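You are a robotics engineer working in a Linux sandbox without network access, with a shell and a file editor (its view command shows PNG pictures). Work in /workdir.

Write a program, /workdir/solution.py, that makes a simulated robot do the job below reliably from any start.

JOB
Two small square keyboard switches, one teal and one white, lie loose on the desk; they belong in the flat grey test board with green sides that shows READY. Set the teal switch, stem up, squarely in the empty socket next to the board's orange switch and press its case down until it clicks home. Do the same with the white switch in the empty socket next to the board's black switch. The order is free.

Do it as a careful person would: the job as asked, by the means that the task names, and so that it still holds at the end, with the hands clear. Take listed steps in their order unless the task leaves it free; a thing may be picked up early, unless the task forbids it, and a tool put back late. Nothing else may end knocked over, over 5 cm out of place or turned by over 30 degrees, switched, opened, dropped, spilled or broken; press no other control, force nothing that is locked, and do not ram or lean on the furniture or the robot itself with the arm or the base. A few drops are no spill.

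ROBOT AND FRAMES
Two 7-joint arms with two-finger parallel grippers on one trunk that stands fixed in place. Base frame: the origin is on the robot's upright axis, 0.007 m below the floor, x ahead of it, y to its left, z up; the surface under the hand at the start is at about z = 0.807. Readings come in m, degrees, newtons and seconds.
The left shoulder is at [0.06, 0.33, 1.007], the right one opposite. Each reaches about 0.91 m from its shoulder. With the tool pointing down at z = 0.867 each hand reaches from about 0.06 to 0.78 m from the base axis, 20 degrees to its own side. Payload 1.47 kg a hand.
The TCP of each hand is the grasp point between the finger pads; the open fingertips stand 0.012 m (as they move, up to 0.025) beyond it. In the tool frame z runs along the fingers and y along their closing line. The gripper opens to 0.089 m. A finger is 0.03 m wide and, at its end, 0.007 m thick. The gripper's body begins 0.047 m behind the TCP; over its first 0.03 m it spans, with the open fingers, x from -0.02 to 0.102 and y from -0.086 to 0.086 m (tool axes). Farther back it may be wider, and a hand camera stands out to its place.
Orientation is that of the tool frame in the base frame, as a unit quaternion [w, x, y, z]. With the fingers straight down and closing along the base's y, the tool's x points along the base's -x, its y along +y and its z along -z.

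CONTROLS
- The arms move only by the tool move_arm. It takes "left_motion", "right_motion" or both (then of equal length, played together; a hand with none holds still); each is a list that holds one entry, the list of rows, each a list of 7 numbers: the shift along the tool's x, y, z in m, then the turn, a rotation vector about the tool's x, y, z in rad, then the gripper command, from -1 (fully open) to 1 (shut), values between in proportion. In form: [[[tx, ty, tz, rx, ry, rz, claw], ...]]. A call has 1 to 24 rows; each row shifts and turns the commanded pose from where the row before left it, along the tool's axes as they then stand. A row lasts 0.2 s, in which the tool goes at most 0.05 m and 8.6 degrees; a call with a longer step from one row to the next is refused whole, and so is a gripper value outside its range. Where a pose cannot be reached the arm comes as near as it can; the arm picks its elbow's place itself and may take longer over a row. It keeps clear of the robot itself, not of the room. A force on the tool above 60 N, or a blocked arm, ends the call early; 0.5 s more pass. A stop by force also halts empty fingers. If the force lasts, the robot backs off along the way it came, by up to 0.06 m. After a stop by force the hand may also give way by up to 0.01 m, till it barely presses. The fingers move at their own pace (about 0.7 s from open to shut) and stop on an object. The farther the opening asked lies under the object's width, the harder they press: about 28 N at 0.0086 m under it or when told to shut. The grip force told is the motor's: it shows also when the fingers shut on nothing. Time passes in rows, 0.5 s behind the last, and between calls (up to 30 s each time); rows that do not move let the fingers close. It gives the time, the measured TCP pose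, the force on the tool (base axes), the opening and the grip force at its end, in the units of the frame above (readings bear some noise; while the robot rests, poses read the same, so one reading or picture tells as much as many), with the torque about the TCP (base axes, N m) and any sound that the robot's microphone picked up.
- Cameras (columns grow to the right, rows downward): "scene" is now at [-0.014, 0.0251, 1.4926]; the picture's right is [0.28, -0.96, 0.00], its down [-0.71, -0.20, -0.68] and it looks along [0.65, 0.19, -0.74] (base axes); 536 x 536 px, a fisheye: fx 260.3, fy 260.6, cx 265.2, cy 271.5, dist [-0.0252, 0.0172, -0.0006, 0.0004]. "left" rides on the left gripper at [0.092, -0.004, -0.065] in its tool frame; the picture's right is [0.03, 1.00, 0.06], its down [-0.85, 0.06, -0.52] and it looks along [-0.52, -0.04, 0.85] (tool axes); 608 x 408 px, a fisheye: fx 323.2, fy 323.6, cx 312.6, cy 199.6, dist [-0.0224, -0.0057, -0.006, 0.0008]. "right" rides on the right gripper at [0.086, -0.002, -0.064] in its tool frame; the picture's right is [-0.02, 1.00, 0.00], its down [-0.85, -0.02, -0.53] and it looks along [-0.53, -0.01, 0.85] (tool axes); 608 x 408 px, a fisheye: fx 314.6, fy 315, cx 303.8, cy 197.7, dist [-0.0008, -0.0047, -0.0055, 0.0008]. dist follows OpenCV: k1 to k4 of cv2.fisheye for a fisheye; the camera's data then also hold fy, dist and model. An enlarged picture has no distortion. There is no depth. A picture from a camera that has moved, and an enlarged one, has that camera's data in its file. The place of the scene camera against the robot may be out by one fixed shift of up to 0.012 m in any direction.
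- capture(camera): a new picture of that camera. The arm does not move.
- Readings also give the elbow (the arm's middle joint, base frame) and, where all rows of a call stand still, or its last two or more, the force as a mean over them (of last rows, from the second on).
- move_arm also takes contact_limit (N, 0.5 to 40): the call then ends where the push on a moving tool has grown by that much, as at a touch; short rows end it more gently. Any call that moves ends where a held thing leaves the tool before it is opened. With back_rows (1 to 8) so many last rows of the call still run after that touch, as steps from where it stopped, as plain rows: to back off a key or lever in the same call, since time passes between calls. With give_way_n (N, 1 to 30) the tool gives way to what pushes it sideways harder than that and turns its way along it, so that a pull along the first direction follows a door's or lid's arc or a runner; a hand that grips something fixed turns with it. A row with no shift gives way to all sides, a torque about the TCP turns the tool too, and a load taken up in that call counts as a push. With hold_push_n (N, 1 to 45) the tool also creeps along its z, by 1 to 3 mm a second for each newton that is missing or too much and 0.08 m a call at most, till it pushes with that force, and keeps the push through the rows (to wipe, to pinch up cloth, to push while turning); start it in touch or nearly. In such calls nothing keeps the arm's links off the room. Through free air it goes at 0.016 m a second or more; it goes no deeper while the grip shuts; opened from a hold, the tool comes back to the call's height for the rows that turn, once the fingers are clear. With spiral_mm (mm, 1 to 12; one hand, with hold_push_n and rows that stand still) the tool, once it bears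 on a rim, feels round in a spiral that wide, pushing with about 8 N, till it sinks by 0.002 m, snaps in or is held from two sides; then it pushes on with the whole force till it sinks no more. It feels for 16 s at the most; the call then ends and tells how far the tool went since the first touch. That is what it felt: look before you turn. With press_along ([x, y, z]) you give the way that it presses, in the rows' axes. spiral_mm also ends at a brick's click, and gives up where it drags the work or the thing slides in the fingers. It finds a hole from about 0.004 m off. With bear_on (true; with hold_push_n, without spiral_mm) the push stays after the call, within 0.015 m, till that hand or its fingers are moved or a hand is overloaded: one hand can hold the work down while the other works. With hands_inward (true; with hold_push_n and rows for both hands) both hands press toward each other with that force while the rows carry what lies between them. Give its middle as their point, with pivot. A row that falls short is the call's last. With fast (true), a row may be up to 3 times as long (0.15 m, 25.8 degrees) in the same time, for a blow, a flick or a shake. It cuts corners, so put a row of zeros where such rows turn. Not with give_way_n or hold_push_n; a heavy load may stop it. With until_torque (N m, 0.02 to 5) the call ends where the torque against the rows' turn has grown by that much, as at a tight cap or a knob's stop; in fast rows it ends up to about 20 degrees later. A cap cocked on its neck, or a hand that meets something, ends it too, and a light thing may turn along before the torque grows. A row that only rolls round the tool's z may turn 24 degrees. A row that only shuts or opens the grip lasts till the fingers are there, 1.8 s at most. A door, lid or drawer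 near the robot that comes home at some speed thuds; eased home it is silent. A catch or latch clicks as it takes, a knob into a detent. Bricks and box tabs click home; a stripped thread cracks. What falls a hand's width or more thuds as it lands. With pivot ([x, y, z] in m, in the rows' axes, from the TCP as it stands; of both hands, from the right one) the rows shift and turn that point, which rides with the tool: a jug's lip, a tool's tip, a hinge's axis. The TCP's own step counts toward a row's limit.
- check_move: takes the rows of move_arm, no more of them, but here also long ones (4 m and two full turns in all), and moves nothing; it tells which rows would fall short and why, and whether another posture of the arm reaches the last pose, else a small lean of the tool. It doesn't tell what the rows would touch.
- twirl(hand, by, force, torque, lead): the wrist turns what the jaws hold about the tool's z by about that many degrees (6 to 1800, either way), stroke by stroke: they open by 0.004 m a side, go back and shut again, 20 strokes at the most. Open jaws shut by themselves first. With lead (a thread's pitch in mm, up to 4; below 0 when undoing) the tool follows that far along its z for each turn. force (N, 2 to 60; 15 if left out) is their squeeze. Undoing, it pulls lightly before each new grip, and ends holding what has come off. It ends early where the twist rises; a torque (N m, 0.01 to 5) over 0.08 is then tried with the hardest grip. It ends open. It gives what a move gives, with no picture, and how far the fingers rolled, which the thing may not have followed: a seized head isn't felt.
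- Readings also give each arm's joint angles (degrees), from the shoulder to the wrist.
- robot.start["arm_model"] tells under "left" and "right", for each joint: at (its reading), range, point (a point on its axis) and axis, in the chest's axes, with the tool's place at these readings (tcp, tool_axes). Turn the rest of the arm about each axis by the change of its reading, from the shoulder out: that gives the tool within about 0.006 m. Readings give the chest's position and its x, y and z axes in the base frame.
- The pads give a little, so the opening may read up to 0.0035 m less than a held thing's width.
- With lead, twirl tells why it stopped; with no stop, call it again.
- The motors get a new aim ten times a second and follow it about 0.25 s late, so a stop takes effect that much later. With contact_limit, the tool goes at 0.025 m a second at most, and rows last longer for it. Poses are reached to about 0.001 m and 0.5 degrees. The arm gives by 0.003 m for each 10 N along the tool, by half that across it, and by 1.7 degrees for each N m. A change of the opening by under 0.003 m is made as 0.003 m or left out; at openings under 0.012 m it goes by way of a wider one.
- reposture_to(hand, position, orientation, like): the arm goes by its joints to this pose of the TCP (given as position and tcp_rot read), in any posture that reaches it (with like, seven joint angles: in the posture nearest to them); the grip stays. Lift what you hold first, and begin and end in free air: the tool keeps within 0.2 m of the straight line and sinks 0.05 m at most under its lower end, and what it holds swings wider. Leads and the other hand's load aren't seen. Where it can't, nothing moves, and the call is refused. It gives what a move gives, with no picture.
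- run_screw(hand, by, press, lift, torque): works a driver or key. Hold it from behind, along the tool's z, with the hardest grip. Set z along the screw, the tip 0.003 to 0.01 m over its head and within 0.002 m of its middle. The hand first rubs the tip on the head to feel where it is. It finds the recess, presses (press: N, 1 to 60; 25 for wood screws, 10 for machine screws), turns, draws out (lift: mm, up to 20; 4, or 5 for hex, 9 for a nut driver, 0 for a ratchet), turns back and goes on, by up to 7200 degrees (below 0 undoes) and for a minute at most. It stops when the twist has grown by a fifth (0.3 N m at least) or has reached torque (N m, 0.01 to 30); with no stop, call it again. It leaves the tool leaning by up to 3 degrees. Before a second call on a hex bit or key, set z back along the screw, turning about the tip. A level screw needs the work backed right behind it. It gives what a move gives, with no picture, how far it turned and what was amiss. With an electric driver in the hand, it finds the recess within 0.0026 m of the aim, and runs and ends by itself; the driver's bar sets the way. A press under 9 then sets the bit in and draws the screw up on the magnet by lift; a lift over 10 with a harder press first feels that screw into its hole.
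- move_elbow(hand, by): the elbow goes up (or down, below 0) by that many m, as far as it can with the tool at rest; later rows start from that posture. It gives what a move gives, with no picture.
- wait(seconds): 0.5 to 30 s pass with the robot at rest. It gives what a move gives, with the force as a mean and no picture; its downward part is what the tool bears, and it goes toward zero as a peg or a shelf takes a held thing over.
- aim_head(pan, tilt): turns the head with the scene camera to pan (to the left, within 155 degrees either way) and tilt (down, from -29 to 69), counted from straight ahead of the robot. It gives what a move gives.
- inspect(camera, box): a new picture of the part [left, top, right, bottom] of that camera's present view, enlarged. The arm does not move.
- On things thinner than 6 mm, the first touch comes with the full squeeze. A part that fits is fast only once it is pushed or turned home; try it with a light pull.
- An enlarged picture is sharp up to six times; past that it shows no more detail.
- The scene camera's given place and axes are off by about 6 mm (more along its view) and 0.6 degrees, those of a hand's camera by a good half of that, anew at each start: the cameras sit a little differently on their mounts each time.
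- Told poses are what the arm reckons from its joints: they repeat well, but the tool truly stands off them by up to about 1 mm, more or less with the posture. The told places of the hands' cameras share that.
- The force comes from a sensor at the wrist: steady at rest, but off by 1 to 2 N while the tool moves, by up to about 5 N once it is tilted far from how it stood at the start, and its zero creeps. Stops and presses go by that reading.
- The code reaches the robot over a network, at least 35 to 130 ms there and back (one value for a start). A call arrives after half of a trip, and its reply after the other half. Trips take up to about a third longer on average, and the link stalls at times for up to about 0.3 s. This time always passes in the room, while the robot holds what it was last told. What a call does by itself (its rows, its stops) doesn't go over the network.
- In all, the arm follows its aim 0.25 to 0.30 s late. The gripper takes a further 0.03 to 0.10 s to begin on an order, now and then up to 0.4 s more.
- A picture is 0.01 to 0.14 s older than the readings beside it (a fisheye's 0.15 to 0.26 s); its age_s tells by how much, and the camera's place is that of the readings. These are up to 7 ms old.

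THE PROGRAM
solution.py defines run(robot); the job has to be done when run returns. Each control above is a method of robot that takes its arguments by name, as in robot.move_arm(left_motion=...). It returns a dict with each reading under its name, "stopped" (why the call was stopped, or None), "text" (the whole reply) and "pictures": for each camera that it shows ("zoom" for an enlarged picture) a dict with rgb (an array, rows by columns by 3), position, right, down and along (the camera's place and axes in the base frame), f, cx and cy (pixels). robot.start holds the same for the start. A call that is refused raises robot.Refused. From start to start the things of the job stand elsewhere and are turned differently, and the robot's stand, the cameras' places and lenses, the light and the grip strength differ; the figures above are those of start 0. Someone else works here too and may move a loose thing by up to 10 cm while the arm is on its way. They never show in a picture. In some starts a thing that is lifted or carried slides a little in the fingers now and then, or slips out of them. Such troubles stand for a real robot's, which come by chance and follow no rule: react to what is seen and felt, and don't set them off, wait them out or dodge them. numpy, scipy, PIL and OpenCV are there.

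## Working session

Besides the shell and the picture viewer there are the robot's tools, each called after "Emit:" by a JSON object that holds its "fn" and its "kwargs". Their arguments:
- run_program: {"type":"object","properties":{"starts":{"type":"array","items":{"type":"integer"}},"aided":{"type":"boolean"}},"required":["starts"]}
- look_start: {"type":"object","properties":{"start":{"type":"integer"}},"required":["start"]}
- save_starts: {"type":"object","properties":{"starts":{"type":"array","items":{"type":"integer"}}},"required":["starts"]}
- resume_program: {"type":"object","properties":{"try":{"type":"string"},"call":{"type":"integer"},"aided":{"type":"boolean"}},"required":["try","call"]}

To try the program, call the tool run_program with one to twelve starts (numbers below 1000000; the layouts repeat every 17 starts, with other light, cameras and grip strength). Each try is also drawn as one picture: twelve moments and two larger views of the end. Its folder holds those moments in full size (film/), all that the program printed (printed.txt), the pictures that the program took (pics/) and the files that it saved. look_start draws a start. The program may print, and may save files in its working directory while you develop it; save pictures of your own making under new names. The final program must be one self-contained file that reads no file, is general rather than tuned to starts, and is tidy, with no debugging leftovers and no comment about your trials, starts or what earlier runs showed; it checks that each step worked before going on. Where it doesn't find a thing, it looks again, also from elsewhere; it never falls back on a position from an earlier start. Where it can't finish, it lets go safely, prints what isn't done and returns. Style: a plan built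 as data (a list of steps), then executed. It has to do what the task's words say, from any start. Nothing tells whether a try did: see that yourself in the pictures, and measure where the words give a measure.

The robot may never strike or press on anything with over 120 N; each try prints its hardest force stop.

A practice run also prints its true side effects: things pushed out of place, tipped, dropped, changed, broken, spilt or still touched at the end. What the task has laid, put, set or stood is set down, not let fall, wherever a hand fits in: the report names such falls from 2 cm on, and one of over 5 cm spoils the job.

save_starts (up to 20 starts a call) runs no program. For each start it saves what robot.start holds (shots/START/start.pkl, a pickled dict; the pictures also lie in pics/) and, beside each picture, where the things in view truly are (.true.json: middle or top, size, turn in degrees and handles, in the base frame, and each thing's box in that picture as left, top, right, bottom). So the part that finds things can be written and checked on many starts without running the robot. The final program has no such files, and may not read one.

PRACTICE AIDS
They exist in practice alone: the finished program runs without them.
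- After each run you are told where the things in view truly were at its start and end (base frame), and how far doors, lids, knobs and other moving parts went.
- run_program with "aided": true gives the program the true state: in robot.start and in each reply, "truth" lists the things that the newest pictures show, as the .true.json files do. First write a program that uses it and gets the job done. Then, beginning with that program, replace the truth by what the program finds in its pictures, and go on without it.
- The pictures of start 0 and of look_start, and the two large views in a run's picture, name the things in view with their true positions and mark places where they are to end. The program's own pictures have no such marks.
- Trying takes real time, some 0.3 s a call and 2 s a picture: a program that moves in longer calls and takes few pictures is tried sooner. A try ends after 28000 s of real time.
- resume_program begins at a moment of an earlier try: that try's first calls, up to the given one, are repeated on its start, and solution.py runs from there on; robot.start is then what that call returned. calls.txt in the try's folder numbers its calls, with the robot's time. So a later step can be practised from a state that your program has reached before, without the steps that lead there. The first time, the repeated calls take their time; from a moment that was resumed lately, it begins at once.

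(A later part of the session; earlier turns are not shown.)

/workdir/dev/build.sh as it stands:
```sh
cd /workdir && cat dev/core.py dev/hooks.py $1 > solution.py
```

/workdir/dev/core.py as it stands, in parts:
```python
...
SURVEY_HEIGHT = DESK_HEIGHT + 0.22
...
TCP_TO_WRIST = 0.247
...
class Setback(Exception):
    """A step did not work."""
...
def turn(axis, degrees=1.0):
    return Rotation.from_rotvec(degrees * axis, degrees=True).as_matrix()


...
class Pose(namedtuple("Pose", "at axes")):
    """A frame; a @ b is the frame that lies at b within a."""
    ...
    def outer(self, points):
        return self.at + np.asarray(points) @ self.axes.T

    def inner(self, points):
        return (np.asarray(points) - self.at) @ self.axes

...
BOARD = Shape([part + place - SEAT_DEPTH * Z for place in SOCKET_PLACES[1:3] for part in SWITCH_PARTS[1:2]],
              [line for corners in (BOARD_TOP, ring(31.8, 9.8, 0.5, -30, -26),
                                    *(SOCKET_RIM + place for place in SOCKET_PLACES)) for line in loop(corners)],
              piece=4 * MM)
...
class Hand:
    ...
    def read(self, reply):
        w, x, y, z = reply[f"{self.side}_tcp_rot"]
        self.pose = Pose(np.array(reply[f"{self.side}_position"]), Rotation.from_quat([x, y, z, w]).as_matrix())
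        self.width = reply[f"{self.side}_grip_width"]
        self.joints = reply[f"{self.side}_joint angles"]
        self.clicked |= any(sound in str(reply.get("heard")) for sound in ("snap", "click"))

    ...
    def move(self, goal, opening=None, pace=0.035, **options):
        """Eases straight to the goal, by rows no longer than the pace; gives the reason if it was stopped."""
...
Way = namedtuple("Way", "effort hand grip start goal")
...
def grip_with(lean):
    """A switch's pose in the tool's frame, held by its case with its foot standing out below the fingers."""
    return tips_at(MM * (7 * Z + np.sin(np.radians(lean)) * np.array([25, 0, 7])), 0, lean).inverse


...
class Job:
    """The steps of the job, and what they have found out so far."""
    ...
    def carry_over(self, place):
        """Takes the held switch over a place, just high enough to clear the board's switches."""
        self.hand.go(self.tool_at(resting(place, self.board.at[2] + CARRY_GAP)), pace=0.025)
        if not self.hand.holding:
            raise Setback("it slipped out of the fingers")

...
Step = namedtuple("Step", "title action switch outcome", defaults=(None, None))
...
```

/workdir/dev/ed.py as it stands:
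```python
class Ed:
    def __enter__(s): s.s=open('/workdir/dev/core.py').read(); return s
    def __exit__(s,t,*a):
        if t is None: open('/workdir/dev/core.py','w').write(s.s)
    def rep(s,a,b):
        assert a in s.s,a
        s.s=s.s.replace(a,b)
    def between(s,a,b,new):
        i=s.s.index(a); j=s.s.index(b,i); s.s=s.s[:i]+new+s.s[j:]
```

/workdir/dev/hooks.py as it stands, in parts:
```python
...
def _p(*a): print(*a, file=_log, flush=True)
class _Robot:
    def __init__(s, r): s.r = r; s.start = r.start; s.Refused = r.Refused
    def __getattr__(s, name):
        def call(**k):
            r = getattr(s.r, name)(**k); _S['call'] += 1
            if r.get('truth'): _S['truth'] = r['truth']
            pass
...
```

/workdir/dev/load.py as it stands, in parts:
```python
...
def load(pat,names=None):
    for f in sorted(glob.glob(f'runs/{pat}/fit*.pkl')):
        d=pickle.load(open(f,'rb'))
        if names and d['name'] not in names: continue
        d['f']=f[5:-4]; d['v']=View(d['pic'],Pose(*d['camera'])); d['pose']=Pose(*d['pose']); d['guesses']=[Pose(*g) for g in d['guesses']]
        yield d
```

Emit:
{"fn": "run_program", "kwargs": {"starts": [35,37,34], "aided": true}}

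```text
start 35: the program ran to its end; ended at 346 s after 225 calls; force stops 0; side effects: hotswap/switch1 tipped; picture: runs/016_start35/film.png
truly, at the start (base frame, m): hot-swap board middle [0.431, -0.06, 0.805], turned -71.0 degrees; hot-swap board test button middle [0.427, -0.125, 0.817], slid to -0.0 (shut 0.0, open 0.002); hot-swap switch middle [0.452, -0.074, 0.82], turned -71.0 degrees; hot-swap switch middle [0.439, -0.036, 0.82], turned -71.0 degrees; hot-swap switch middle [0.526, 0.121, 0.803], turned -90.0 degrees; desk standing height button middle [0.381, -0.19, 0.732], slid to -0.0 (shut 0.0, open 0.002); desk sitting height button middle [0.378, -0.161, 0.732], slid to -0.0 (shut 0.0, open 0.002); desk down button middle [0.376, -0.132, 0.732], slid to -0.0 (shut 0.0, open 0.002); desk up button middle [0.373, -0.103, 0.732], slid to -0.0 (shut 0.0, open 0.002); hot-swap switch middle [0.636, 0.139, 0.803], turned -82.0 degrees; computer glass door middle [0.666, -0.422, 0.92], turned to 0.0 degrees (shut 0.0, open 100.0); mouse middle [0.661, 0.351, 0.818], turned -97.0 degrees; mouse scroll wheel middle [0.69, 0.341, 0.825], turned to -0.0 degrees (shut 0.0, open 360.0); desk keyboard second control key middle [0.638, 0.496, 0.825], slid to -0.0 (shut 0.0, open 0.004); desk keyboard menu key middle [0.635, 0.52, 0.825], slid to -0.0 (shut 0.0, open 0.004); desk keyboard second shift key middle [0.655, 0.513, 0.824], slid to -0.0 (shut 0.0, open 0.004)
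truly, at the end (base frame, m): hot-swap board middle [0.431, -0.06, 0.805], turned -71.0 degrees; hot-swap board test button middle [0.427, -0.125, 0.817], slid to -0.0 (shut 0.0, open 0.002); desk standing height button middle [0.381, -0.19, 0.732], slid to -0.0 (shut 0.0, open 0.002); hot-swap switch middle [0.465, -0.112, 0.82], turned -71.0 degrees; desk sitting height button middle [0.378, -0.161, 0.732], slid to -0.0 (shut 0.0, open 0.002); hot-swap switch middle [0.452, -0.074, 0.82], turned -71.0 degrees; desk down button middle [0.376, -0.132, 0.732], slid to -0.0 (shut 0.0, open 0.002); hot-swap switch middle [0.439, -0.036, 0.82], turned -71.0 degrees; desk up button middle [0.373, -0.103, 0.732], slid to -0.0 (shut 0.0, open 0.002); computer glass door middle [0.666, -0.422, 0.92], turned to 0.0 degrees (shut 0.0, open 100.0)
truly, parts that move: hot-swap board test button slides from 0 (shut) to 2 (open) mm: -0 at the start, -0 to -0 on the way, -0 at the end; desk standing height button slides from 0 (shut) to 2 (open) mm: -0 at the start, -0 to -0 on the way, -0 at the end; desk sitting height button slides from 0 (shut) to 2 (open) mm: -0 at the start, -0 to -0 on the way, -0 at the end; desk down button slides from 0 (shut) to 2 (open) mm: -0 at the start, -0 to -0 on the way, -0 at the end; desk up button slides from 0 (shut) to 2 (open) mm: -0 at the start, -0 to -0 on the way, -0 at the end; computer glass door turns from 0 (shut) to 100 (open) degrees: 0 at the start, 0 to 0 on the way, 0 at the end; mouse scroll wheel turns from 0 (shut) to 360 (open) degrees: -0 at the start, -0 to -0 on the way, 0 at the end; desk keyboard second control key slides from 0 (shut) to 4 (open) mm: -0 at the start, -0 to -0 on the way, -0 at the end
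Could not set the teal switch in its socket: it slipped out of the fingers
Could not go to the teal switch: the arm does not reach
Could not go to the teal switch: stopped in row 5 (left hand): the arm was blocked (forearm on something outside); the commanded pose is now the measured one
Could not go to the teal switch: the arm does not reach
Could not pick up the teal switch: the arm does not reach
Could not go to the teal switch: the arm does not reach
Could not pick up the teal switch: the arm does not reach
Could not choose a grip on the teal switch: no hand can take it from there
Could not choose a grip on the teal switch: no hand can take it from there
Could not choose a grip on the teal switch: no hand can take it from there
NOT done (it is loose): seating the teal switch next to the orange one.
Done: seating the white switch next to the black one.
time 346.1 fits 66

start 37: the program ran to its end; ended at 113 s after 83 calls; force stops 0; side effects: none; picture: runs/016_start37/film.png
truly, at the start (base frame, m): hot-swap board middle [0.486, -0.031, 0.806], turned 105.0 degrees; hot-swap switch middle [0.476, -0.054, 0.821], turned 105.0 degrees; mouse middle [0.564, 0.395, 0.819], turned -95.0 degrees; hot-swap switch middle [0.466, -0.015, 0.821], turned 105.0 degrees; hot-swap switch middle [0.44, 0.146, 0.805], turned -80.0 degrees; hot-swap board test button middle [0.494, 0.034, 0.818], slid to -0.0 (shut 0.0, open 0.002); hot-swap switch middle [0.55, 0.163, 0.805], turned -88.0 degrees; desk keyboard second control key middle [0.537, 0.54, 0.826], slid to -0.0 (shut 0.0, open 0.004); desk keyboard menu key middle [0.534, 0.563, 0.826], slid to -0.0 (shut 0.0, open 0.004); desk keyboard second shift key middle [0.554, 0.557, 0.826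], slid to -0.0 (shut 0.0, open 0.004); desk keyboard enter key middle [0.573, 0.555, 0.825], slid to -0.0 (shut 0.0, open 0.004); desk keyboard backslash key middle [0.593, 0.551, 0.826], slid to -0.0 (shut 0.0, open 0.004); computer glass door middle [0.588, -0.378, 0.922], turned to 0.0 degrees (shut 0.0, open 100.0); desk keyboard function key middle [0.53, 0.587, 0.826], slid to -0.0 (shut 0.0, open 0.004); desk keyboard backspace key middle [0.611, 0.558, 0.826], slid to -0.0 (shut 0.0, open 0.004); desk keyboard slash key middle [0.548, 0.592, 0.826], slid to -0.0 (shut 0.0, open 0.004)
truly, at the end (base frame, m): hot-swap board middle [0.484, -0.03, 0.807], turned 105.0 degrees; computer glass door middle [0.588, -0.378, 0.922], turned to 0.0 degrees (shut 0.0, open 100.0); desk standing height button middle [0.297, -0.153, 0.734], slid to -0.0 (shut 0.0, open 0.002); mouse middle [0.564, 0.395, 0.819], turned -95.0 degrees; desk sitting height button middle [0.294, -0.124, 0.734], slid to -0.0 (shut 0.0, open 0.002); hot-swap switch middle [0.485, -0.092, 0.821], turned -76.0 degrees; desk keyboard second control key middle [0.537, 0.54, 0.826], slid to -0.0 (shut 0.0, open 0.004); desk down button middle [0.29, -0.095, 0.734], slid to -0.0 (shut 0.0, open 0.002); desk keyboard menu key middle [0.534, 0.563, 0.826], slid to -0.0 (shut 0.0, open 0.004); hot-swap switch middle [0.475, -0.053, 0.821], turned 105.0 degrees; desk up button middle [0.287, -0.066, 0.734], slid to -0.0 (shut 0.0, open 0.002); desk keyboard second shift key middle [0.554, 0.557, 0.826], slid to -0.0 (shut 0.0, open 0.004); desk keyboard function key middle [0.53, 0.587, 0.826], slid to -0.0 (shut 0.0, open 0.004); hot-swap switch middle [0.454, 0.024, 0.821], turned -75.0 degrees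; wrist rest middle [0.417, 0.654, 0.808], turned -81.0 degrees; desk keyboard enter key middle [0.573, 0.555, 0.825], slid to -0.0 (shut 0.0, open 0.004)
truly, parts that move: hot-swap board test button slides from 0 (shut) to 2 (open) mm: -0 at the start, -0 to -0 on the way, -0 at the end; desk keyboard second control key slides from 0 (shut) to 4 (open) mm: -0 at the start, -0 to -0 on the way, -0 at the end; desk keyboard menu key slides from 0 (shut) to 4 (open) mm: -0 at the start, -0 to -0 on the way, -0 at the end; desk keyboard second shift key slides from 0 (shut) to 4 (open) mm: -0 at the start, -0 to -0 on the way, -0 at the end; desk keyboard enter key slides from 0 (shut) to 4 (open) mm: -0 at the start, -0 to -0 on the way, -0 at the end; desk keyboard backslash key slides from 0 (shut) to 4 (open) mm: -0 at the start, -0 to -0 on the way, -0 at the end; computer glass door turns from 0 (shut) to 100 (open) degrees: 0 at the start, 0 to 0 on the way, 0 at the end; desk keyboard function key slides from 0 (shut) to 4 (open) mm: -0 at the start, -0 to -0 on the way, -0 at the end
Done: seating the teal switch next to the orange one.
Done: seating the white switch next to the black one.
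time 112.9 fits 19

start 34: the program ran to its end; ended at 106 s after 79 calls; force stops 0; side effects: none; picture: runs/016_start34/film.png
truly, at the start (base frame, m): hot-swap board middle [0.328, 0.012, 0.817], turned 129.0 degrees; mouse middle [0.534, 0.405, 0.83], turned -95.0 degrees; mouse scroll wheel middle [0.563, 0.396, 0.837], turned to 0.0 degrees (shut 0.0, open 360.0); hot-swap switch middle [0.499, 0.18, 0.815], turned -84.0 degrees; hot-swap switch middle [0.405, 0.168, 0.815], turned -80.0 degrees; desk keyboard second control key middle [0.507, 0.549, 0.836], slid to -0.0 (shut 0.0, open 0.004); hot-swap switch middle [0.33, -0.013, 0.831], turned 129.0 degrees; desk keyboard second shift key middle [0.523, 0.566, 0.836], slid to -0.0 (shut 0.0, open 0.004); desk keyboard menu key middle [0.503, 0.573, 0.836], slid to -0.0 (shut 0.0, open 0.004); desk keyboard enter key middle [0.543, 0.565, 0.836], slid to -0.0 (shut 0.0, open 0.004); hot-swap switch middle [0.304, 0.018, 0.831], turned 129.0 degrees; monitor power button middle [0.769, 0.351, 1.018], slid to -0.0 (shut 0.0, open 0.002); desk keyboard backslash key middle [0.563, 0.56, 0.836], slid to -0.0 (shut 0.0, open 0.004); hot-swap board test button middle [0.31, 0.075, 0.829], slid to -0.0 (shut 0.0, open 0.002); computer glass door middle [0.563, -0.368, 0.932], turned to 0.0 degrees (shut 0.0, open 100.0); desk keyboard function key middle [0.499, 0.596, 0.836], slid to -0.0 (shut 0.0, open 0.004)
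truly, at the end (base frame, m): hot-swap board middle [0.328, 0.013, 0.817], turned 129.0 degrees; computer glass door middle [0.563, -0.368, 0.932], turned to 0.0 degrees (shut 0.0, open 100.0); hot-swap board test button middle [0.31, 0.075, 0.829], slid to -0.0 (shut 0.0, open 0.002); mouse middle [0.534, 0.405, 0.83], turned -95.0 degrees; hot-swap switch middle [0.279, 0.05, 0.832], turned -51.0 degrees; desk standing height button middle [0.271, -0.145, 0.744], slid to -0.0 (shut 0.0, open 0.002); hot-swap switch middle [0.354, -0.043, 0.832], turned -52.0 degrees; desk keyboard second control key middle [0.507, 0.549, 0.836], slid to -0.0 (shut 0.0, open 0.004); desk sitting height button middle [0.267, -0.116, 0.744], slid to -0.0 (shut 0.0, open 0.002); hot-swap switch middle [0.304, 0.019, 0.832], turned 129.0 degrees; hot-swap switch middle [0.329, -0.012, 0.832], turned 129.0 degrees; desk keyboard menu key middle [0.503, 0.573, 0.836], slid to -0.0 (shut 0.0, open 0.004); desk down button middle [0.264, -0.087, 0.744], slid to -0.0 (shut 0.0, open 0.002); desk keyboard second shift key middle [0.523, 0.566, 0.836], slid to -0.0 (shut 0.0, open 0.004); desk keyboard function key middle [0.499, 0.596, 0.836], slid to -0.0 (shut 0.0, open 0.004); desk keyboard enter key middle [0.543, 0.565, 0.836], slid to -0.0 (shut 0.0, open 0.004)
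truly, parts that move: mouse scroll wheel turns from 0 (shut) to 360 (open) degrees: 0 at the start, 0 to 0 on the way, 0 at the end; desk keyboard second control key slides from 0 (shut) to 4 (open) mm: -0 at the start, -0 to -0 on the way, -0 at the end; desk keyboard second shift key slides from 0 (shut) to 4 (open) mm: -0 at the start, -0 to -0 on the way, -0 at the end; desk keyboard menu key slides from 0 (shut) to 4 (open) mm: -0 at the start, -0 to -0 on the way, -0 at the end; desk keyboard enter key slides from 0 (shut) to 4 (open) mm: -0 at the start, -0 to -0 on the way, -0 at the end; monitor power button slides from 0 (shut) to 2 (open) mm: -0 at the start, -0 to -0 on the way, -0 at the end; desk keyboard backslash key slides from 0 (shut) to 4 (open) mm: -0 at the start, -0 to -0 on the way, -0 at the end; hot-swap board test button slides from 0 (shut) to 2 (open) mm: -0 at the start, -0 to -0 on the way, -0 at the end
Done: seating the teal switch next to the orange one.
Done: seating the white switch next to the black one.
time 106.2 fits 19
```

```bash
cd /workdir; sed -n '1,5p' runs/016_start37/log.txt | cut -c1-200;  grep -v "FINGERS\|BOARD" runs/016_start35/log.txt | sed -e 's/ F \[[^]]*\]//' -e 's/ d \[[^]]*\] \[[^]]*\]//' | cut -c1-170 | sed -n 18,100p
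```

```text
STEP make room
    1 r 14  4.0 [0.28, -0.3304, 1.0765] F [0.6, 0.0, 0.3] w 0.0889 0.0 J [30, -54, -16, 138, -13, 95, -161]  
    2 l 9  6.4 [0.2798, 0.3299, 1.077] F [-0.1, -0.1, 0.2] w 0.0889 0.0 J [-44, -59, 23, 138, 20, 98, 151]  
    3 l 0  13.1 [0.2797, 0.3302, 1.077] F [0.1, -0.3, -0.1] w 0.0889 0.0 J [47, -60, -24, 137, -21, 99, -149]  
STEP find the board
  fit12 SWITCH 0.78 at [527.5 120.7 797. ] yaw -0.4 tilt 0.6 err [ 1.4 -0.3  2.2] yaw -0.4 truetilt 0
STEP choose a grip on the teal switch
  WAY left cost 27 effort 27 from [637.7 138.6 829.2] yaw 8 tilt 180 to [427.6   0.9 846.8] yaw 19 tilt 180; switch tilt 0 -> 0
STEP go to the teal switch
    27 l 11  39.0 [0.638, 0.138, 0.9095] w 0.034 0.0 J [53, 38, -46, 86, 28, 68, -170]  
    28 l 4  40.5 [0.6379, 0.139, 0.8686] w 0.034 0.0 J [52, 40, -44, 89, 30, 63, -171]  
  fit14 SWITCH 0.95 at [637.  139.  795.4] yaw 8.3 tilt 0.7 err [ 0.9 -0.   0.6] yaw 0.3 truetilt 0
STEP pick up the teal switch
    34 l 4  45.5 [0.6365, 0.1384, 0.847] w 0.0239 0.0 J [52, 42, -44, 90, 32, 61, -173]  
    35 l 13 CL 48.7 [0.6368, 0.1386, 0.8272] w 0.0239 0.1 J [52, 43, -43, 91, 33, 58, -173]  
  fit15 SWITCH 0.98 at [636.4 138.8 795.1] yaw 8.3 tilt 0.6 err [ 0.4 -0.2  0.3] yaw 0.3 truetilt 0
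    38 l 1  51.0 [0.6368, 0.1385, 0.8273] w 0.0148 27.5 J [52, 43, -43, 91, 33, 58, -173]  
STEP set the teal switch in its socket
    39 l 4  52.4 [0.637, 0.138, 0.8676] w 0.0 22.1 J [52, 40, -44, 89, 30, 62, -171] stopped in row 4 (left hand): the held thing left the tool; the commanded pose is now
SETBACK set the teal switch in its socket it slipped out of the fingers
    40 l 1  53.6 [0.6368, 0.1381, 0.8679] w 0.0248 0.1 J [52, 40, -44, 89, 30, 62, -171]  
    41 l 3  54.8 [0.637, 0.1384, 0.8801] w 0.0248 0.1 J [52, 39, -44, 89, 29, 64, -170]  
STEP find the board
    42 l 4  56.3 [0.6368, 0.1384, 0.9101] w 0.0248 0.1 J [52, 37, -45, 86, 27, 67, -169]  
    43 l 15  59.9 [0.4024, -0.0616, 1.02] w 0.034 0.2 J [88, 11, -44, 98, 8, 74, -136]  
STEP find the teal switch
    48 l 12  66.0 [0.5801, 0.1382, 1.0197] w 0.034 0.1 J [62, 22, -52, 89, 17, 78, -172]  
  fit17 SWITCH 0.26 at [640.7 146.  789.7] yaw 4.1 tilt 1.9 err [ 5.7  3.7 -5.1] yaw -9.9 truetilt 90
  fit18 SWITCH 0.91 at [639.1 134.4 804.9] yaw 102.1 tilt 90.2 err [2.4 0.4 1.9] yaw -1.9 truetilt 90
  fit19 SWITCH 0.94 at [528.5 120.8 796.3] yaw -0.5 tilt 0.6 err [ 2.4 -0.2  1.5] yaw -0.5 truetilt 0
STEP choose a grip on the teal switch
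  WAY left cost 107 effort 107 from [632.5 165.4 804.8] yaw 88 tilt 90 to [428.3   1.7 847.1] yaw 19 tilt 180; switch tilt 90 -> 0
STEP go to the teal switch
    54 l 24  80.5 [0.6221, 0.1601, 0.9316] w 0.034 0.1 J [-64, 89, 82, 105, -176, -14, -164]  
    55 l 10  81.7 [0.6259, 0.1617, 0.927] w 0.034 0.0 J [-58, 93, 82, 94, -176, -26, -174]  
    56 l 5  82.8 [0.6274, 0.1625, 0.928] w 0.034 0.1 J [-57, 92, 82, 92, -176, -28, -174]  
    57 l 5  83.8 [0.6286, 0.1619, 0.929] w 0.034 0.1 J [-56, 92, 82, 90, -176, -30, -175]  
SETBACK go to the teal switch the arm does not reach
STEP find the board
    58 l 24  89.3 [0.4242, -0.0377, 1.012] w 0.034 0.0 J [-25, 46, 100, 104, -55, 86, -108]  
    59 l 6  91.1 [0.4023, -0.0593, 1.0201] w 0.034 0.0 J [-17, 47, 96, 95, -46, 91, -100]  
STEP find the teal switch
    63 l 12  96.1 [0.5798, 0.1351, 1.0199] w 0.034 0.0 J [-36, 53, 93, 85, -53, 96, -128]  
  fit21 SWITCH 0.30 at [629.  138.  813.9] yaw 10.0 tilt 1.0 err [-6.  -4.2 19.1] yaw -4.0 truetilt 90
  fit22 SWITCH 0.92 at [638.7 134.2 805. ] yaw 102.0 tilt 90.3 err [2.  0.3 1.9] yaw -2.0 truetilt 90
  fit23 SWITCH 0.95 at [528.2 120.6 795.9] yaw -0.5 tilt 0.6 err [ 2.1 -0.4  1.1] yaw -0.5 truetilt 0
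STEP choose a grip on the teal switch
  WAY left cost 121 effort 121 from [632.2 165.2 804.8] yaw 102 tilt 90 to [428.    1.3 847.2] yaw 19 tilt 180; switch tilt 90 -> 0
STEP go to the teal switch
    70 l 24  110.8 [0.6316, 0.1649, 0.9107] w 0.034 0.1 J [-69, 104, 84, 112, -15, 35, -91]  
    71 l 1  111.7 [0.6315, 0.165, 0.9105] w 0.034 0.2 J [-69, 104, 84, 113, -15, 34, -91]  
    72 l 5  113.1 [0.6306, 0.1608, 0.8874] w 0.034 0.0 J [-68, 103, 81, 112, -11, 34, -98] stopped in row 5 (left hand): the arm was blocked (forearm on something outside
SETBACK go to the teal switch stopped in row 5 (left hand): the arm was blocked (forearm on something outside); the commanded pose is now the measured one
STEP find the board
    73 l 4  114.5 [0.6319, 0.1624, 0.9107] w 0.034 0.0 J [-69, 102, 83, 113, -10, 33, -96]  
    74 l 24  120.0 [0.4046, -0.0578, 1.0195] w 0.034 0.0 J [-18, 40, 91, 96, -40, 86, -104]  
    75 l 1  120.8 [0.4031, -0.0585, 1.0198] w 0.034 0.0 J [-18, 40, 91, 96, -40, 86, -104]  
STEP find the teal switch
    79 l 12  125.8 [0.5805, 0.1356, 1.0207] w 0.034 0.1 J [-36, 47, 88, 86, -47, 91, -131]  
  fit25 SWITCH 0.28 at [642.7 139.4 798.3] yaw 9.4 tilt 0.4 err [ 7.7 -2.7  3.5] yaw -4.6 truetilt 90
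  fit26 SWITCH 0.92 at [639.  134.  805.1] yaw 102.0 tilt 90.3 err [ 2.3 -0.   2.1] yaw -2.0 truetilt 90
  fit27 SWITCH 0.94 at [528.5 120.3 796.2] yaw -0.5 tilt 0.6 err [ 2.4 -0.7  1.4] yaw -0.5 truetilt 0
STEP choose a grip on the teal switch
  WAY left cost 222 effort 222 from [632.2 165.7 804.9] yaw 84 tilt 90 to [428.4   1.5 848.1] yaw 19 tilt 172; switch tilt 90 -> 0
STEP go to the teal switch
    86 l 24  139.0 [0.6206, 0.159, 0.9353] w 0.034 0.0 J [-61, 85, 77, 101, -162, -20, -174]  
    87 l 11  140.4 [0.6259, 0.162, 0.927] w 0.034 0.1 J [-51, 93, 80, 81, -174, -40, -176]  
    88 l 5  141.4 [0.6271, 0.1628, 0.9278] w 0.034 0.1 J [-50, 92, 80, 79, -174, -42, -176]  
    89 l 5  142.5 [0.6281, 0.1627, 0.929] w 0.034 0.1 J [-48, 92, 80, 77, -174, -44, -176]  
SETBACK go to the teal switch the arm does not reach
STEP find the board
    90 l 24  148.0 [0.4301, -0.0336, 1.009] w 0.034 0.1 J [-30, 39, 98, 108, -52, 77, -114]  
    91 l 7  150.0 [0.4031, -0.0606, 1.0202] w 0.034 0.2 J [-18, 39, 90, 96, -39, 86, -104]  
STEP find the teal switch
    95 l 12  154.9 [0.5801, 0.1344, 1.0199] w 0.034 0.0 J [-36, 47, 88, 85, -47, 92, -131]  
  fit29 SWITCH 0.31 at [643.7 139.4 795.6] yaw 10.1 tilt 1.8 err [ 8.9 -2.6  0.8] yaw -3.9 truetilt 90
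  fit30 SWITCH 0.92 at [639.2 134.  804.6] yaw 102.0 tilt 90.3 err [2.5 0.  1.6] yaw -2.0 truetilt 90
  fit31 SWITCH 0.98 at [528.5 120.3 795.8] yaw -0.5 tilt 0.7 err [ 2.4 -0.7  1. ] yaw -0.5 truetilt 0
STEP choose a grip on the teal switch
  WAY left cost 241 effort 241 from [632.5 165.7 804.4] yaw 102 tilt 98 to [428.2   0.9 847.9] yaw 19 tilt 172; switch tilt 90 -> 0
STEP go to the teal switch
    102 l 24  168.0 [0.6325, 0.1657, 0.9106] w 0.034 0.0 J [-68, 91, 82, 114, -8, 31, -92]  
    103 l 1  168.9 [0.6323, 0.1656, 0.9107] w 0.034 0.0 J [-68, 91, 82, 114, -8, 31, -92]  
    104 l 5  170.5 [0.6322, 0.1653, 0.8445] w 0.034 0.1 J [-67, 97, 76, 112, -10, 31, -97]  
  fit33 SWITCH 0.95 at [637.  135.  802.8] yaw 102.1 tilt 89.2 err [ 0.3  1.  -0.1] yaw -1.9 truetilt 90
STEP pick up the teal switch
    109 l 4  174.5 [0.6323, 0.1634, 0.835] w 0.0239 0.1 J [-66, 95, 75, 112, -11, 30, -96]  
    110 l 3  175.7 [0.6321, 0.1634, 0.8343] w 0.0239 0.0 J [-66, 95, 75, 111, -11, 30, -96]  
```

View /workdir/runs/016_start35/film.png

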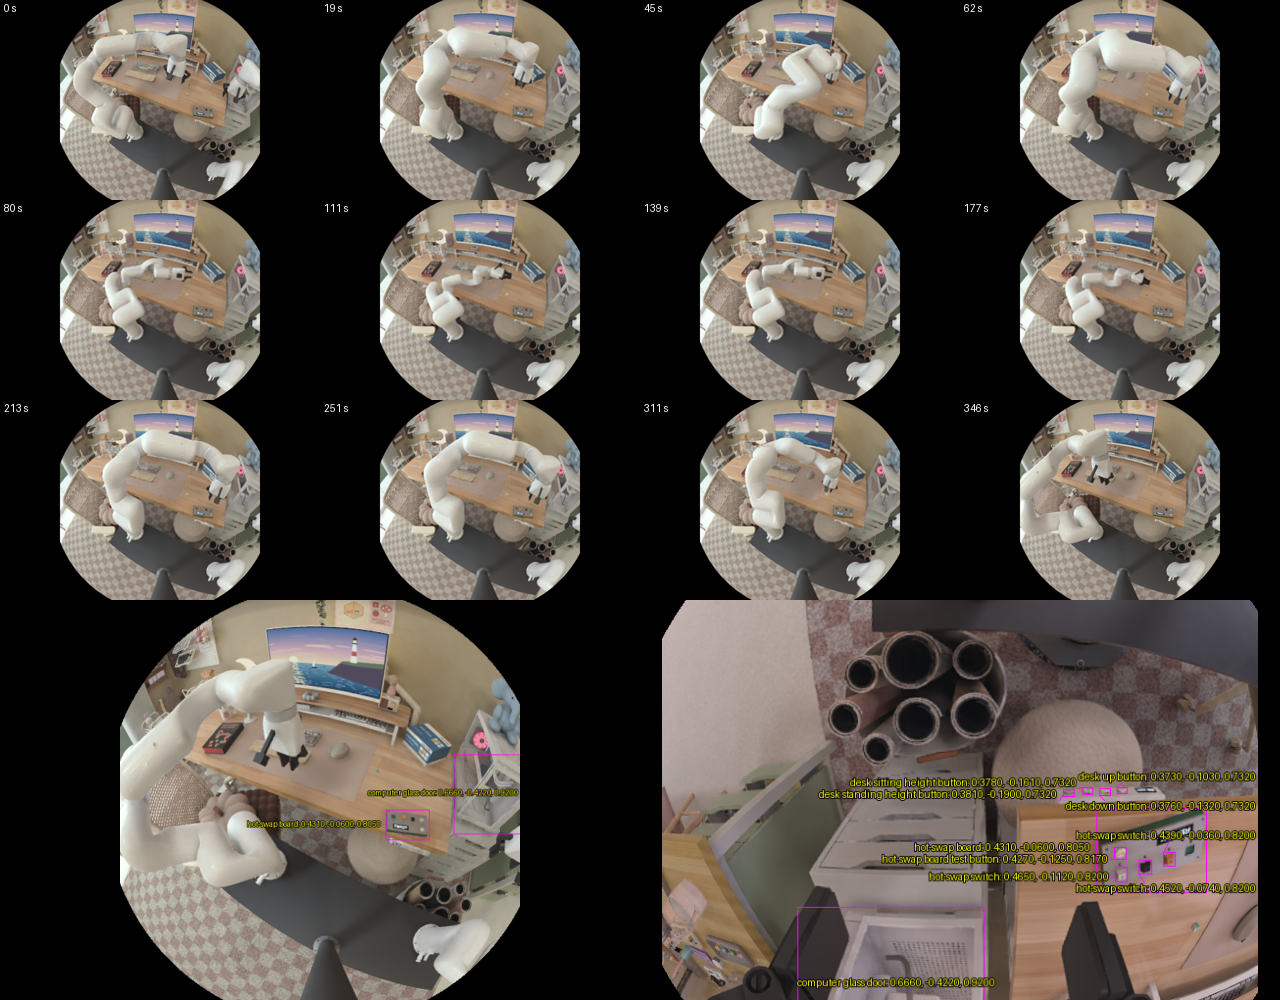

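```bash
cd /workdir/dev; cat > e22.py <<'E'
from ed import Ed
with Ed() as e:
    e.rep('''                 Step(f"choose a grip on {name}"''','''                 Step(f"stand {name} up", Job.stand_up, switch),
                 Step(f"choose a grip on {name}"''')
    e.rep('''tool.tilt > 155 or self.outward * (wrist - tool.at)[1] > 0.7 * TCP_TO_WRIST''','''tool.tilt > (120 if self.outward * (wrist - tool.at)[1] > 0.7 * TCP_TO_WRIST else 155)''')
    e.rep('''-20, 85, -143]
''','''-20, 85, -143]
EASY_YAW = 25
''')
    e.rep('''            yield Way(15 * lean + abs(start.yaw) + abs(goal.yaw), hand, grip_with(lean), start, goal)
''','''            effort = 15 * lean + sum(abs(hand.outward * pose.yaw - EASY_YAW) for pose in (start, goal))
            yield Way(effort, hand, grip_with(lean), start, goal)
''')
    e.rep('''            tool = Pose(np.r_[np.clip(place - [0.03, 0], [0.3, -0.1], [0.58, 0.3]), SURVEY_HEIGHT], turn(Y, 180))
''','''            tool = Pose(np.r_[np.clip(place - [0.03, 0], [0.3, -0.1], [0.58, 0.3]), SURVEY_HEIGHT],
                        turn(Z, self.hand.outward * EASY_YAW) @ turn(Y, 180))
''')
E
python3 e22.py; sh build.sh
cd /workdir; python3 - <<'E'
import json,glob,numpy as np
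for i in range(17):
    sw=[];oth={}
    for f in glob.glob(f'shots/{i}/pics/*.true.json')+glob.glob(f'shots/{i+17}/pics/*.true.json'):
        d=json.load(open(f)); d=d if isinstance(d,list) else d.get('things',d)
        for t in d:
            if t['name']=='hot-swap switch' and t['centre'][1]>0.06 : sw.append(tuple(t['centre'][:2]))
            else: oth[t['name']]=t
    b=oth['hot-swap board']
    print(i,sorted(set(sw)),b['centre'][:2],b['yaw'],[ oth[k]['centre'][:2] for k in ('keycap box',) if k in oth], oth.get('computer glass door',{}).get('pivot'))
E
```

```text
0 [(0.405, 0.168), (0.499, 0.18)] [0.328, 0.012] 129.0 [] None
1 [(0.526, 0.12), (0.526, 0.121), (0.636, 0.139)] [0.431, -0.06] -71.0 [] [0.654, -0.301, 0.895]
2 [(0.34, 0.069), (0.428, 0.106)] [0.321, 0.053] -102.0 [] None
3 [(0.44, 0.146), (0.55, 0.163)] [0.486, -0.031] 105.0 [] [0.573, -0.257, 0.896]
4 [(0.447, 0.158), (0.533, 0.165)] [0.432, -0.015] 71.0 [] [0.566, -0.252, 0.907]
5 [(0.427, 0.133), (0.536, 0.16)] [0.424, -0.042] 34.0 [[0.811, 0.018]] [0.563, -0.27, 0.899]
6 [(0.404, 0.127), (0.502, 0.142)] [0.382, -0.061] -72.0 [] [0.526, -0.278, 0.901]
7 [(0.429, 0.128), (0.523, 0.137)] [0.448, -0.061] -34.0 [] [0.553, -0.281, 0.906]
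8 [(0.439, 0.128), (0.532, 0.132)] [0.438, -0.143] -16.0 [] [0.555, -0.282, 0.896]
9 [(0.478, 0.094), (0.577, 0.109)] [0.492, 0.014] -8.0 [] [0.552, -0.329, 0.894]
10 [(0.45, 0.149), (0.544, 0.151)] [0.4, -0.049] 119.0 [] [0.551, -0.286, 0.904]
11 [(0.462, 0.107), (0.546, 0.104)] [0.42, -0.128] -1.0 [] [0.556, -0.327, 0.895]
12 [(0.439, 0.067), (0.517, 0.07)] [0.464, -0.083] 147.0 [] [0.488, -0.363, 0.906]
13 [(0.626, 0.092), (0.742, 0.097)] [0.546, -0.118] 55.0 [] [0.735, -0.329, 0.9]
14 [(0.606, 0.109), (0.7, 0.09)] [0.622, -0.092] 74.0 [] [0.646, -0.323, 0.907]
15 [(0.451, 0.137), (0.542, 0.135)] [0.433, -0.04] 53.0 [] [0.56, -0.287, 0.895]
16 [(0.414, 0.183), (0.527, 0.186)] [0.492, 0.001] 55.0 [[0.835, 0.069]] [0.56, -0.228, 0.898]
```

Emit:
{"fn": "resume_program", "kwargs": {"try": "016_start35", "call": 42, "aided": true}}

```text
start 35: the program crashed; ended at 56 s after 0 calls; force stops 0; side effects: hotswap/switch1 tipped; picture: runs/017_start35/film.png
truly, at the start (base frame, m): hot-swap board middle [0.431, -0.06, 0.805], turned -71.0 degrees; hot-swap board test button middle [0.427, -0.125, 0.817], slid to -0.0 (shut 0.0, open 0.002); hot-swap switch middle [0.452, -0.074, 0.82], turned -71.0 degrees; hot-swap switch middle [0.439, -0.036, 0.82], turned -71.0 degrees; hot-swap switch middle [0.526, 0.121, 0.803], turned -90.0 degrees; desk standing height button middle [0.381, -0.19, 0.732], slid to -0.0 (shut 0.0, open 0.002); desk sitting height button middle [0.378, -0.161, 0.732], slid to -0.0 (shut 0.0, open 0.002); desk down button middle [0.376, -0.132, 0.732], slid to -0.0 (shut 0.0, open 0.002); desk up button middle [0.373, -0.103, 0.732], slid to -0.0 (shut 0.0, open 0.002); hot-swap switch middle [0.636, 0.139, 0.803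], turned -82.0 degrees; computer glass door middle [0.666, -0.422, 0.92], turned to 0.0 degrees (shut 0.0, open 100.0); mouse middle [0.661, 0.351, 0.818], turned -97.0 degrees; mouse scroll wheel middle [0.69, 0.341, 0.825], turned to -0.0 degrees (shut 0.0, open 360.0); desk keyboard second control key middle [0.638, 0.496, 0.825], slid to -0.0 (shut 0.0, open 0.004); desk keyboard menu key middle [0.635, 0.52, 0.825], slid to -0.0 (shut 0.0, open 0.004); desk keyboard second shift key middle [0.655, 0.513, 0.824], slid to -0.0 (shut 0.0, open 0.004)
truly, at the end (base frame, m): hot-swap board middle [0.431, -0.06, 0.805], turned -71.0 degrees; hot-swap switch middle [0.635, 0.142, 0.803], turned 104.0 degrees; hot-swap switch middle [0.526, 0.121, 0.803], turned -90.0 degrees; mouse middle [0.661, 0.351, 0.818], turned -97.0 degrees; hot-swap switch middle [0.439, -0.036, 0.82], turned -71.0 degrees; hot-swap switch middle [0.452, -0.074, 0.82], turned -71.0 degrees; monitor power button middle [0.894, 0.291, 1.007], slid to -0.0 (shut 0.0, open 0.002); spare keyboard middle [0.881, 0.34, 0.885], turned -85.0 degrees; mini radio middle [0.953, 0.216, 0.991], turned -85.0 degrees; keycap box middle [0.931, -0.039, 0.849], turned -127.0 degrees; hot-swap board test button middle [0.427, -0.125, 0.817], slid to -0.0 (shut 0.0, open 0.002); desk keyboard second control key middle [0.638, 0.496, 0.825], slid to -0.0 (shut 0.0, open 0.004); toadstool figure middle [0.948, 0.216, 1.094], turned -65.0 degrees; desk keyboard backslash key middle [0.694, 0.506, 0.824], slid to -0.0 (shut 0.0, open 0.004); desk keyboard enter key middle [0.674, 0.511, 0.824], slid to -0.0 (shut 0.0, open 0.004); desk keyboard second shift key middle [0.655, 0.513, 0.824], slid to -0.0 (shut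 0.0, open 0.004)
truly, parts that move: hot-swap board test button slides from 0 (shut) to 2 (open) mm: -0 at the start, -0 to -0 on the way, -0 at the end; desk standing height button slides from 0 (shut) to 2 (open) mm: -0 at the start, -0 to -0 on the way, -0 at the end; desk sitting height button slides from 0 (shut) to 2 (open) mm: -0 at the start, -0 to -0 on the way, -0 at the end; desk down button slides from 0 (shut) to 2 (open) mm: -0 at the start, -0 to -0 on the way, -0 at the end; desk up button slides from 0 (shut) to 2 (open) mm: -0 at the start, -0 to -0 on the way, -0 at the end; computer glass door turns from 0 (shut) to 100 (open) degrees: 0 at the start, 0 to 0 on the way, 0 at the end; mouse scroll wheel turns from 0 (shut) to 360 (open) degrees: -0 at the start, -0 to -0 on the way, -0 at the end; desk keyboard second control key slides from 0 (shut) to 4 (open) mm: -0 at the start, -0 to -0 on the way, -0 at the end
Traceback (most recent call last):
  File "solution.py", line 938, in run
    _run(_Robot(robot)); print('time', _S['t'], 'fits', _S['n'])
    ~~~~^^^^^^^^^^^^^^^
  File "solution.py", line 873, in run
    execute(build_plan(switches), Job(robot, switches))
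                                  ~~~^^^^^^^^^^^^^^^^^
  File "solution.py", line 572, in __init__
    self.hands = [Hand(robot, "left"), Hand(robot, "right")]
                  ~~~~^^^^^^^^^^^^^^^
  File "solution.py", line 394, in __init__
    self.wide = View(robot.start["pictures"][side])
                     ~~~~~~~~~~~~~~~~~~~~~~~^^^^^^
KeyError: 'left'
```

```bash
cd /workdir/dev; python3 - <<'E'
s=open('hooks.py').read()
s=s.replace("""    def __init__(s, r): s.r = r; s.start = r.start; s.Refused = r.Refused
""","""    def __init__(s, r):
        s.r = r; s.start = r.start; s.Refused = r.Refused
        for c in ('left', 'right', 'scene'):
            if c not in s.start['pictures']: s.start['pictures'][c] = r.capture(camera=c)['pictures'][c]
""")
open('hooks.py','w').write(s)
E
cat > v.sh <<'E'
grep -v "FINGERS\|BOARD" /workdir/runs/$1/log.txt | sed -e 's/ d \[[^]]*\] \[[^]]*\]//' -e 's/stopped in row//' -e 's/(left hand): the//' | cut -c1-${3:-175} | sed -n ${2:-1,200}p
E
sh build.sh
```

```text
(no output)
```

Emit:
{"fn": "resume_program", "kwargs": {"try": "016_start35", "call": 42, "aided": true}}

```text
start 35: the program ran to its end; ended at 194 s after 102 calls; force stops 0; side effects: none; picture: runs/018_start35/film.png
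truly, at the start (base frame, m): hot-swap board middle [0.431, -0.06, 0.805], turned -71.0 degrees; hot-swap board test button middle [0.427, -0.125, 0.817], slid to -0.0 (shut 0.0, open 0.002); hot-swap switch middle [0.452, -0.074, 0.82], turned -71.0 degrees; hot-swap switch middle [0.439, -0.036, 0.82], turned -71.0 degrees; hot-swap switch middle [0.526, 0.121, 0.803], turned -90.0 degrees; desk standing height button middle [0.381, -0.19, 0.732], slid to -0.0 (shut 0.0, open 0.002); desk sitting height button middle [0.378, -0.161, 0.732], slid to -0.0 (shut 0.0, open 0.002); desk down button middle [0.376, -0.132, 0.732], slid to -0.0 (shut 0.0, open 0.002); desk up button middle [0.373, -0.103, 0.732], slid to -0.0 (shut 0.0, open 0.002); hot-swap switch middle [0.636, 0.139, 0.803], turned -82.0 degrees; computer glass door middle [0.666, -0.422, 0.92], turned to 0.0 degrees (shut 0.0, open 100.0); mouse middle [0.661, 0.351, 0.818], turned -97.0 degrees; mouse scroll wheel middle [0.69, 0.341, 0.825], turned to -0.0 degrees (shut 0.0, open 360.0); desk keyboard second control key middle [0.638, 0.496, 0.825], slid to -0.0 (shut 0.0, open 0.004); desk keyboard menu key middle [0.635, 0.52, 0.825], slid to -0.0 (shut 0.0, open 0.004); desk keyboard second shift key middle [0.655, 0.513, 0.824], slid to -0.0 (shut 0.0, open 0.004)
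truly, at the end (base frame, m): hot-swap board middle [0.431, -0.059, 0.805], turned -71.0 degrees; hot-swap board test button middle [0.427, -0.124, 0.817], slid to -0.0 (shut 0.0, open 0.002); desk standing height button middle [0.381, -0.19, 0.732], slid to -0.0 (shut 0.0, open 0.002); hot-swap switch middle [0.464, -0.111, 0.82], turned -71.0 degrees; desk sitting height button middle [0.378, -0.161, 0.732], slid to -0.0 (shut 0.0, open 0.002); hot-swap switch middle [0.451, -0.073, 0.82], turned -71.0 degrees; desk down button middle [0.376, -0.132, 0.732], slid to -0.0 (shut 0.0, open 0.002); desk up button middle [0.373, -0.103, 0.732], slid to -0.0 (shut 0.0, open 0.002); hot-swap switch middle [0.438, -0.035, 0.82], turned -71.0 degrees; computer glass door middle [0.666, -0.422, 0.92], turned to 0.0 degrees (shut 0.0, open 100.0); hot-swap switch middle [0.425, 0.003, 0.82], turned -71.0 degrees
truly, parts that move: hot-swap board test button slides from 0 (shut) to 2 (open) mm: -0 at the start, -0 to -0 on the way, -0 at the end; desk standing height button slides from 0 (shut) to 2 (open) mm: -0 at the start, -0 to -0 on the way, -0 at the end; desk sitting height button slides from 0 (shut) to 2 (open) mm: -0 at the start, -0 to -0 on the way, -0 at the end; desk down button slides from 0 (shut) to 2 (open) mm: -0 at the start, -0 to -0 on the way, -0 at the end; desk up button slides from 0 (shut) to 2 (open) mm: -0 at the start, -0 to -0 on the way, -0 at the end; computer glass door turns from 0 (shut) to 100 (open) degrees: 0 at the start, 0 to 0 on the way, 0 at the end; mouse scroll wheel turns from 0 (shut) to 360 (open) degrees: -0 at the start, -0 to -0 on the way, -0 at the end; desk keyboard second control key slides from 0 (shut) to 4 (open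) mm: -0 at the start, -0 to -0 on the way, -0 at the end
Done: seating the teal switch next to the orange one.
Done: seating the white switch next to the black one.
time 194.3 fits 24
```

```bash
cd /workdir; sh dev/v.sh 018_start35 1,45 190
```

```text
STEP make room
    1 r 1  58.0 [0.2798, -0.3298, 1.0764] F [-0.1, -0.1, -0.3] w 0.0888 0.0 J [66, -68, -30, 136, -29, 107, -136]  
STEP find the board
    2 l 15  61.6 [0.4021, -0.0705, 1.02] F [0.3, 0.3, -0.5] w 0.034 0.2 J [95, 14, -52, 96, 12, 75, -114]  
STEP find the teal switch
    9 l 7  67.9 [0.4703, 0.0495, 1.0204] F [0.0, 0.0, -0.4] w 0.034 0.0 J [87, 6, -55, 104, 5, 73, -124]  
  fit2 SWITCH 0.78 at [527.8 120.8 796.9] yaw -0.4 tilt 0.7 err [ 1.7 -0.3  2.1] yaw -0.4 truetilt 0
  fit3 SWITCH 0.35 at [641.5 143.3 793.3] yaw 12.8 tilt 1.7 err [ 6.5  1.1 -1.5] yaw -1.2 truetilt 90
  fit4 SWITCH 0.89 at [638.2 134.1 805.8] yaw 102.1 tilt 89.8 err [1.5 0.1 2.9] yaw -1.9 truetilt 90
  fit5 SWITCH 0.77 at [527.8 120.8 796.9] yaw -0.4 tilt 0.7 err [ 1.7 -0.3  2.1] yaw -0.4 truetilt 0
STEP stand the teal switch up
  WAY left cost 58 effort 58 from [632.9 158.9 823.1] yaw 102 tilt 125 to [639.8 125.  828.2] yaw 100 tilt 170; switch tilt 90 -> 25
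    18 l 19  80.6 [0.6329, 0.1586, 0.909] F [0.5, 0.1, -0.4] w 0.034 0.1 J [41, 33, -48, 107, 86, 77, -125]  
    19 l 4  82.0 [0.6328, 0.1588, 0.8629] F [0.5, 0.0, -0.3] w 0.034 0.1 J [39, 38, -46, 107, 90, 77, -130]  
  fit7 SWITCH 0.95 at [636.7 135.1 802.8] yaw 101.9 tilt 89.3 err [ 0.1  1.1 -0.1] yaw -2.1 truetilt 90
    24 l 4  85.9 [0.632, 0.1598, 0.8401] F [0.4, 0.3, -0.4] w 0.0239 0.0 J [37, 41, -45, 107, 91, 78, -131]  
    25 l 13 CL 89.5 [0.6319, 0.1598, 0.8221] F [0.4, 0.1, 0.5] w 0.0239 0.0 J [36, 43, -43, 106, 92, 77, -132]  13  force on the tool changed by as much as was asked; the  
  fit8 SWITCH 0.92 at [637.1 134.8 802.4] yaw 102.0 tilt 89.2 err [ 0.3  0.8 -0.4] yaw -2.0 truetilt 90
    28 l 1  91.8 [0.6319, 0.1599, 0.8222] F [0.4, 0.3, -0.2] w 0.0153 27.5 J [36, 43, -43, 106, 92, 77, -132]  
    29 l 4  93.3 [0.6318, 0.1597, 0.8622] F [0.4, 0.0, -0.5] w 0.0148 27.9 J [38, 38, -45, 107, 88, 77, -128]  
    30 l 13  96.5 [0.6407, 0.123, 0.8697] F [0.0, 0.2, -0.2] w 0.0148 27.9 J [60, 57, -62, 75, 39, 79, -79]  
    31 l 24 CL 101.9 [0.64, 0.1232, 0.8314] F [0.5, 0.0, 0.4] w 0.0148 28.3 J [61, 59, -61, 78, 42, 75, -80]  24  force on the tool changed by as much as was asked; the  
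    32 l 1  103.0 [0.64, 0.1233, 0.8313] F [0.3, 0.2, -0.2] w 0.0248 0.1 J [61, 59, -61, 78, 42, 75, -80]  
    33 l 4  104.4 [0.6399, 0.1235, 0.8799] F [0.2, 0.2, -0.4] w 0.0248 0.1 J [60, 56, -62, 75, 38, 79, -79]  
  fit9 SWITCH 0.96 at [638.  131.7 795.4] yaw 10.4 tilt 0.7 err [0.  0.6 0.6] yaw 0.4 truetilt 0
STEP choose a grip on the teal switch
  WAY left cost 21 effort 21 from [638.1 131.4 827.1] yaw 10 tilt 179 to [427.8   2.  847. ] yaw 19 tilt 180; switch tilt 1 -> 0
STEP go to the teal switch
    37 l 4  108.3 [0.6401, 0.1232, 0.9103] F [0.2, 0.2, -0.5] w 0.0248 0.1 J [59, 54, -63, 72, 36, 83, -78]  
    38 l 18  112.6 [0.6378, 0.1315, 0.9105] F [0.4, 0.1, -0.2] w 0.034 0.0 J [53, 39, -47, 84, 29, 70, -167]  
    39 l 4  114.0 [0.6379, 0.1311, 0.8673] F [0.4, 0.0, -0.4] w 0.034 0.0 J [53, 42, -46, 87, 32, 65, -169]  
  fit11 SWITCH 0.97 at [639.2 131.2 795.4] yaw 10.5 tilt 1.0 err [1.1 0.2 0.6] yaw 0.5 truetilt 0
STEP pick up the teal switch
    44 l 4  117.9 [0.6382, 0.1321, 0.8463] F [0.0, 0.3, -0.3] w 0.0239 0.0 J [53, 43, -45, 89, 33, 61, -170]  
    45 l 13 CL 121.2 [0.6388, 0.1316, 0.8273] F [0.2, 0.1, -0.3] w 0.0239 0.2 J [52, 44, -44, 90, 34, 59, -170]  
  fit12 SWITCH 0.97 at [638.4 131.4 795.2] yaw 10.5 tilt 0.8 err [0.3 0.4 0.4] yaw 0.5 truetilt 0
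    48 l 1  123.5 [0.6389, 0.1316, 0.8273] F [0.4, 0.1, -0.3] w 0.0148 27.8 J [53, 45, -45, 90, 35, 59, -171]  
STEP set the teal switch in its socket
    49 l 4  125.0 [0.6387, 0.1319, 0.8674] F [0.4, 0.1, -0.5] w 0.0148 28.3 J [54, 41, -46, 88, 32, 63, -169]  
    50 l 16  128.9 [0.4285, 0.0028, 0.8671] F [0.5, 0.1, -0.4] w 0.0148 27.5 J [95, 20, -57, 119, 22, 52, -135]  
  fit13 SOCKET 0.76 at [426.2   1.9 815.2] yaw 18.8 tilt 1.0 err [0.5 0.3 0.2] yaw -0.2
  fit14 HELD_SWITCH 0.94 at [427.5   2.7 835.2] yaw 18.6 tilt 0.4 err [-0.4 -0.3  0.4] yaw 0.6 truetilt 1
    53 l 4  131.6 [0.4273, 0.0027, 0.8511] F [0.3, 0.0, -0.4] w 0.0148 28.0 J [94, 22, -55, 121, 24, 49, -137]  
    54 l 7 CL 133.4 [0.4277, 0.0021, 0.8447] F [0.4, -0.2, 0.4] w 0.0148 27.7 J [93, 22, -54, 121, 24, 48, -137]  6  force on the tool changed by as much as was asked; the c 
STEP press the teal switch home
```

```bash
cd /workdir; cat > dev/x3.py <<'E'

_si = Job.set_in
_drops = {}
TRIES = 14
def _set_in(self, switch):
    n = _drops[switch.colour] = _drops.get(switch.colour, 0) + 1
    if n > 3: return _si(self, switch)
    rng = np.random.default_rng(int(abs(self.robot.start['left_position'][0]) * 1e4) * 10 + n + 5 * (switch.colour == 'white'))
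    self.carry_over(switch.pose)
    B = self.board.level
    for _ in range(1000):
        if n == 1:
            p = rng.uniform([-.1, -.058, 0], [.1, .058, 0]); ok = (abs(p[0]) > .092 or abs(p[1]) > .05) and (B.outer(p) - B.at)[0] > 0
        elif n == 2:
            p = rng.uniform([-.05, -.01, 0], [.05, .03, 0]); ok = True
        else:
            p = B.inner(switch.socket.at) + rng.uniform(-.006, .006, 3); ok = True
        if ok: break
    lean = rng.uniform(-50, 0) if n < 3 else 0
    place = Pose(B.outer(p), turn(Z, rng.uniform(20, 110)) @ turn(Y, -lean))
    _p('DROP', n, p * 1000, lean)
    self.carry_over(place)
    self.hand.move(self.hand.aim, 0.03)
    self.hand.move(self.hand.aim, 0)
    raise Setback('dropped on purpose')
Job.set_in = _set_in
E
sh dev/build.sh dev/x3.py
```

```text
(no output)
```

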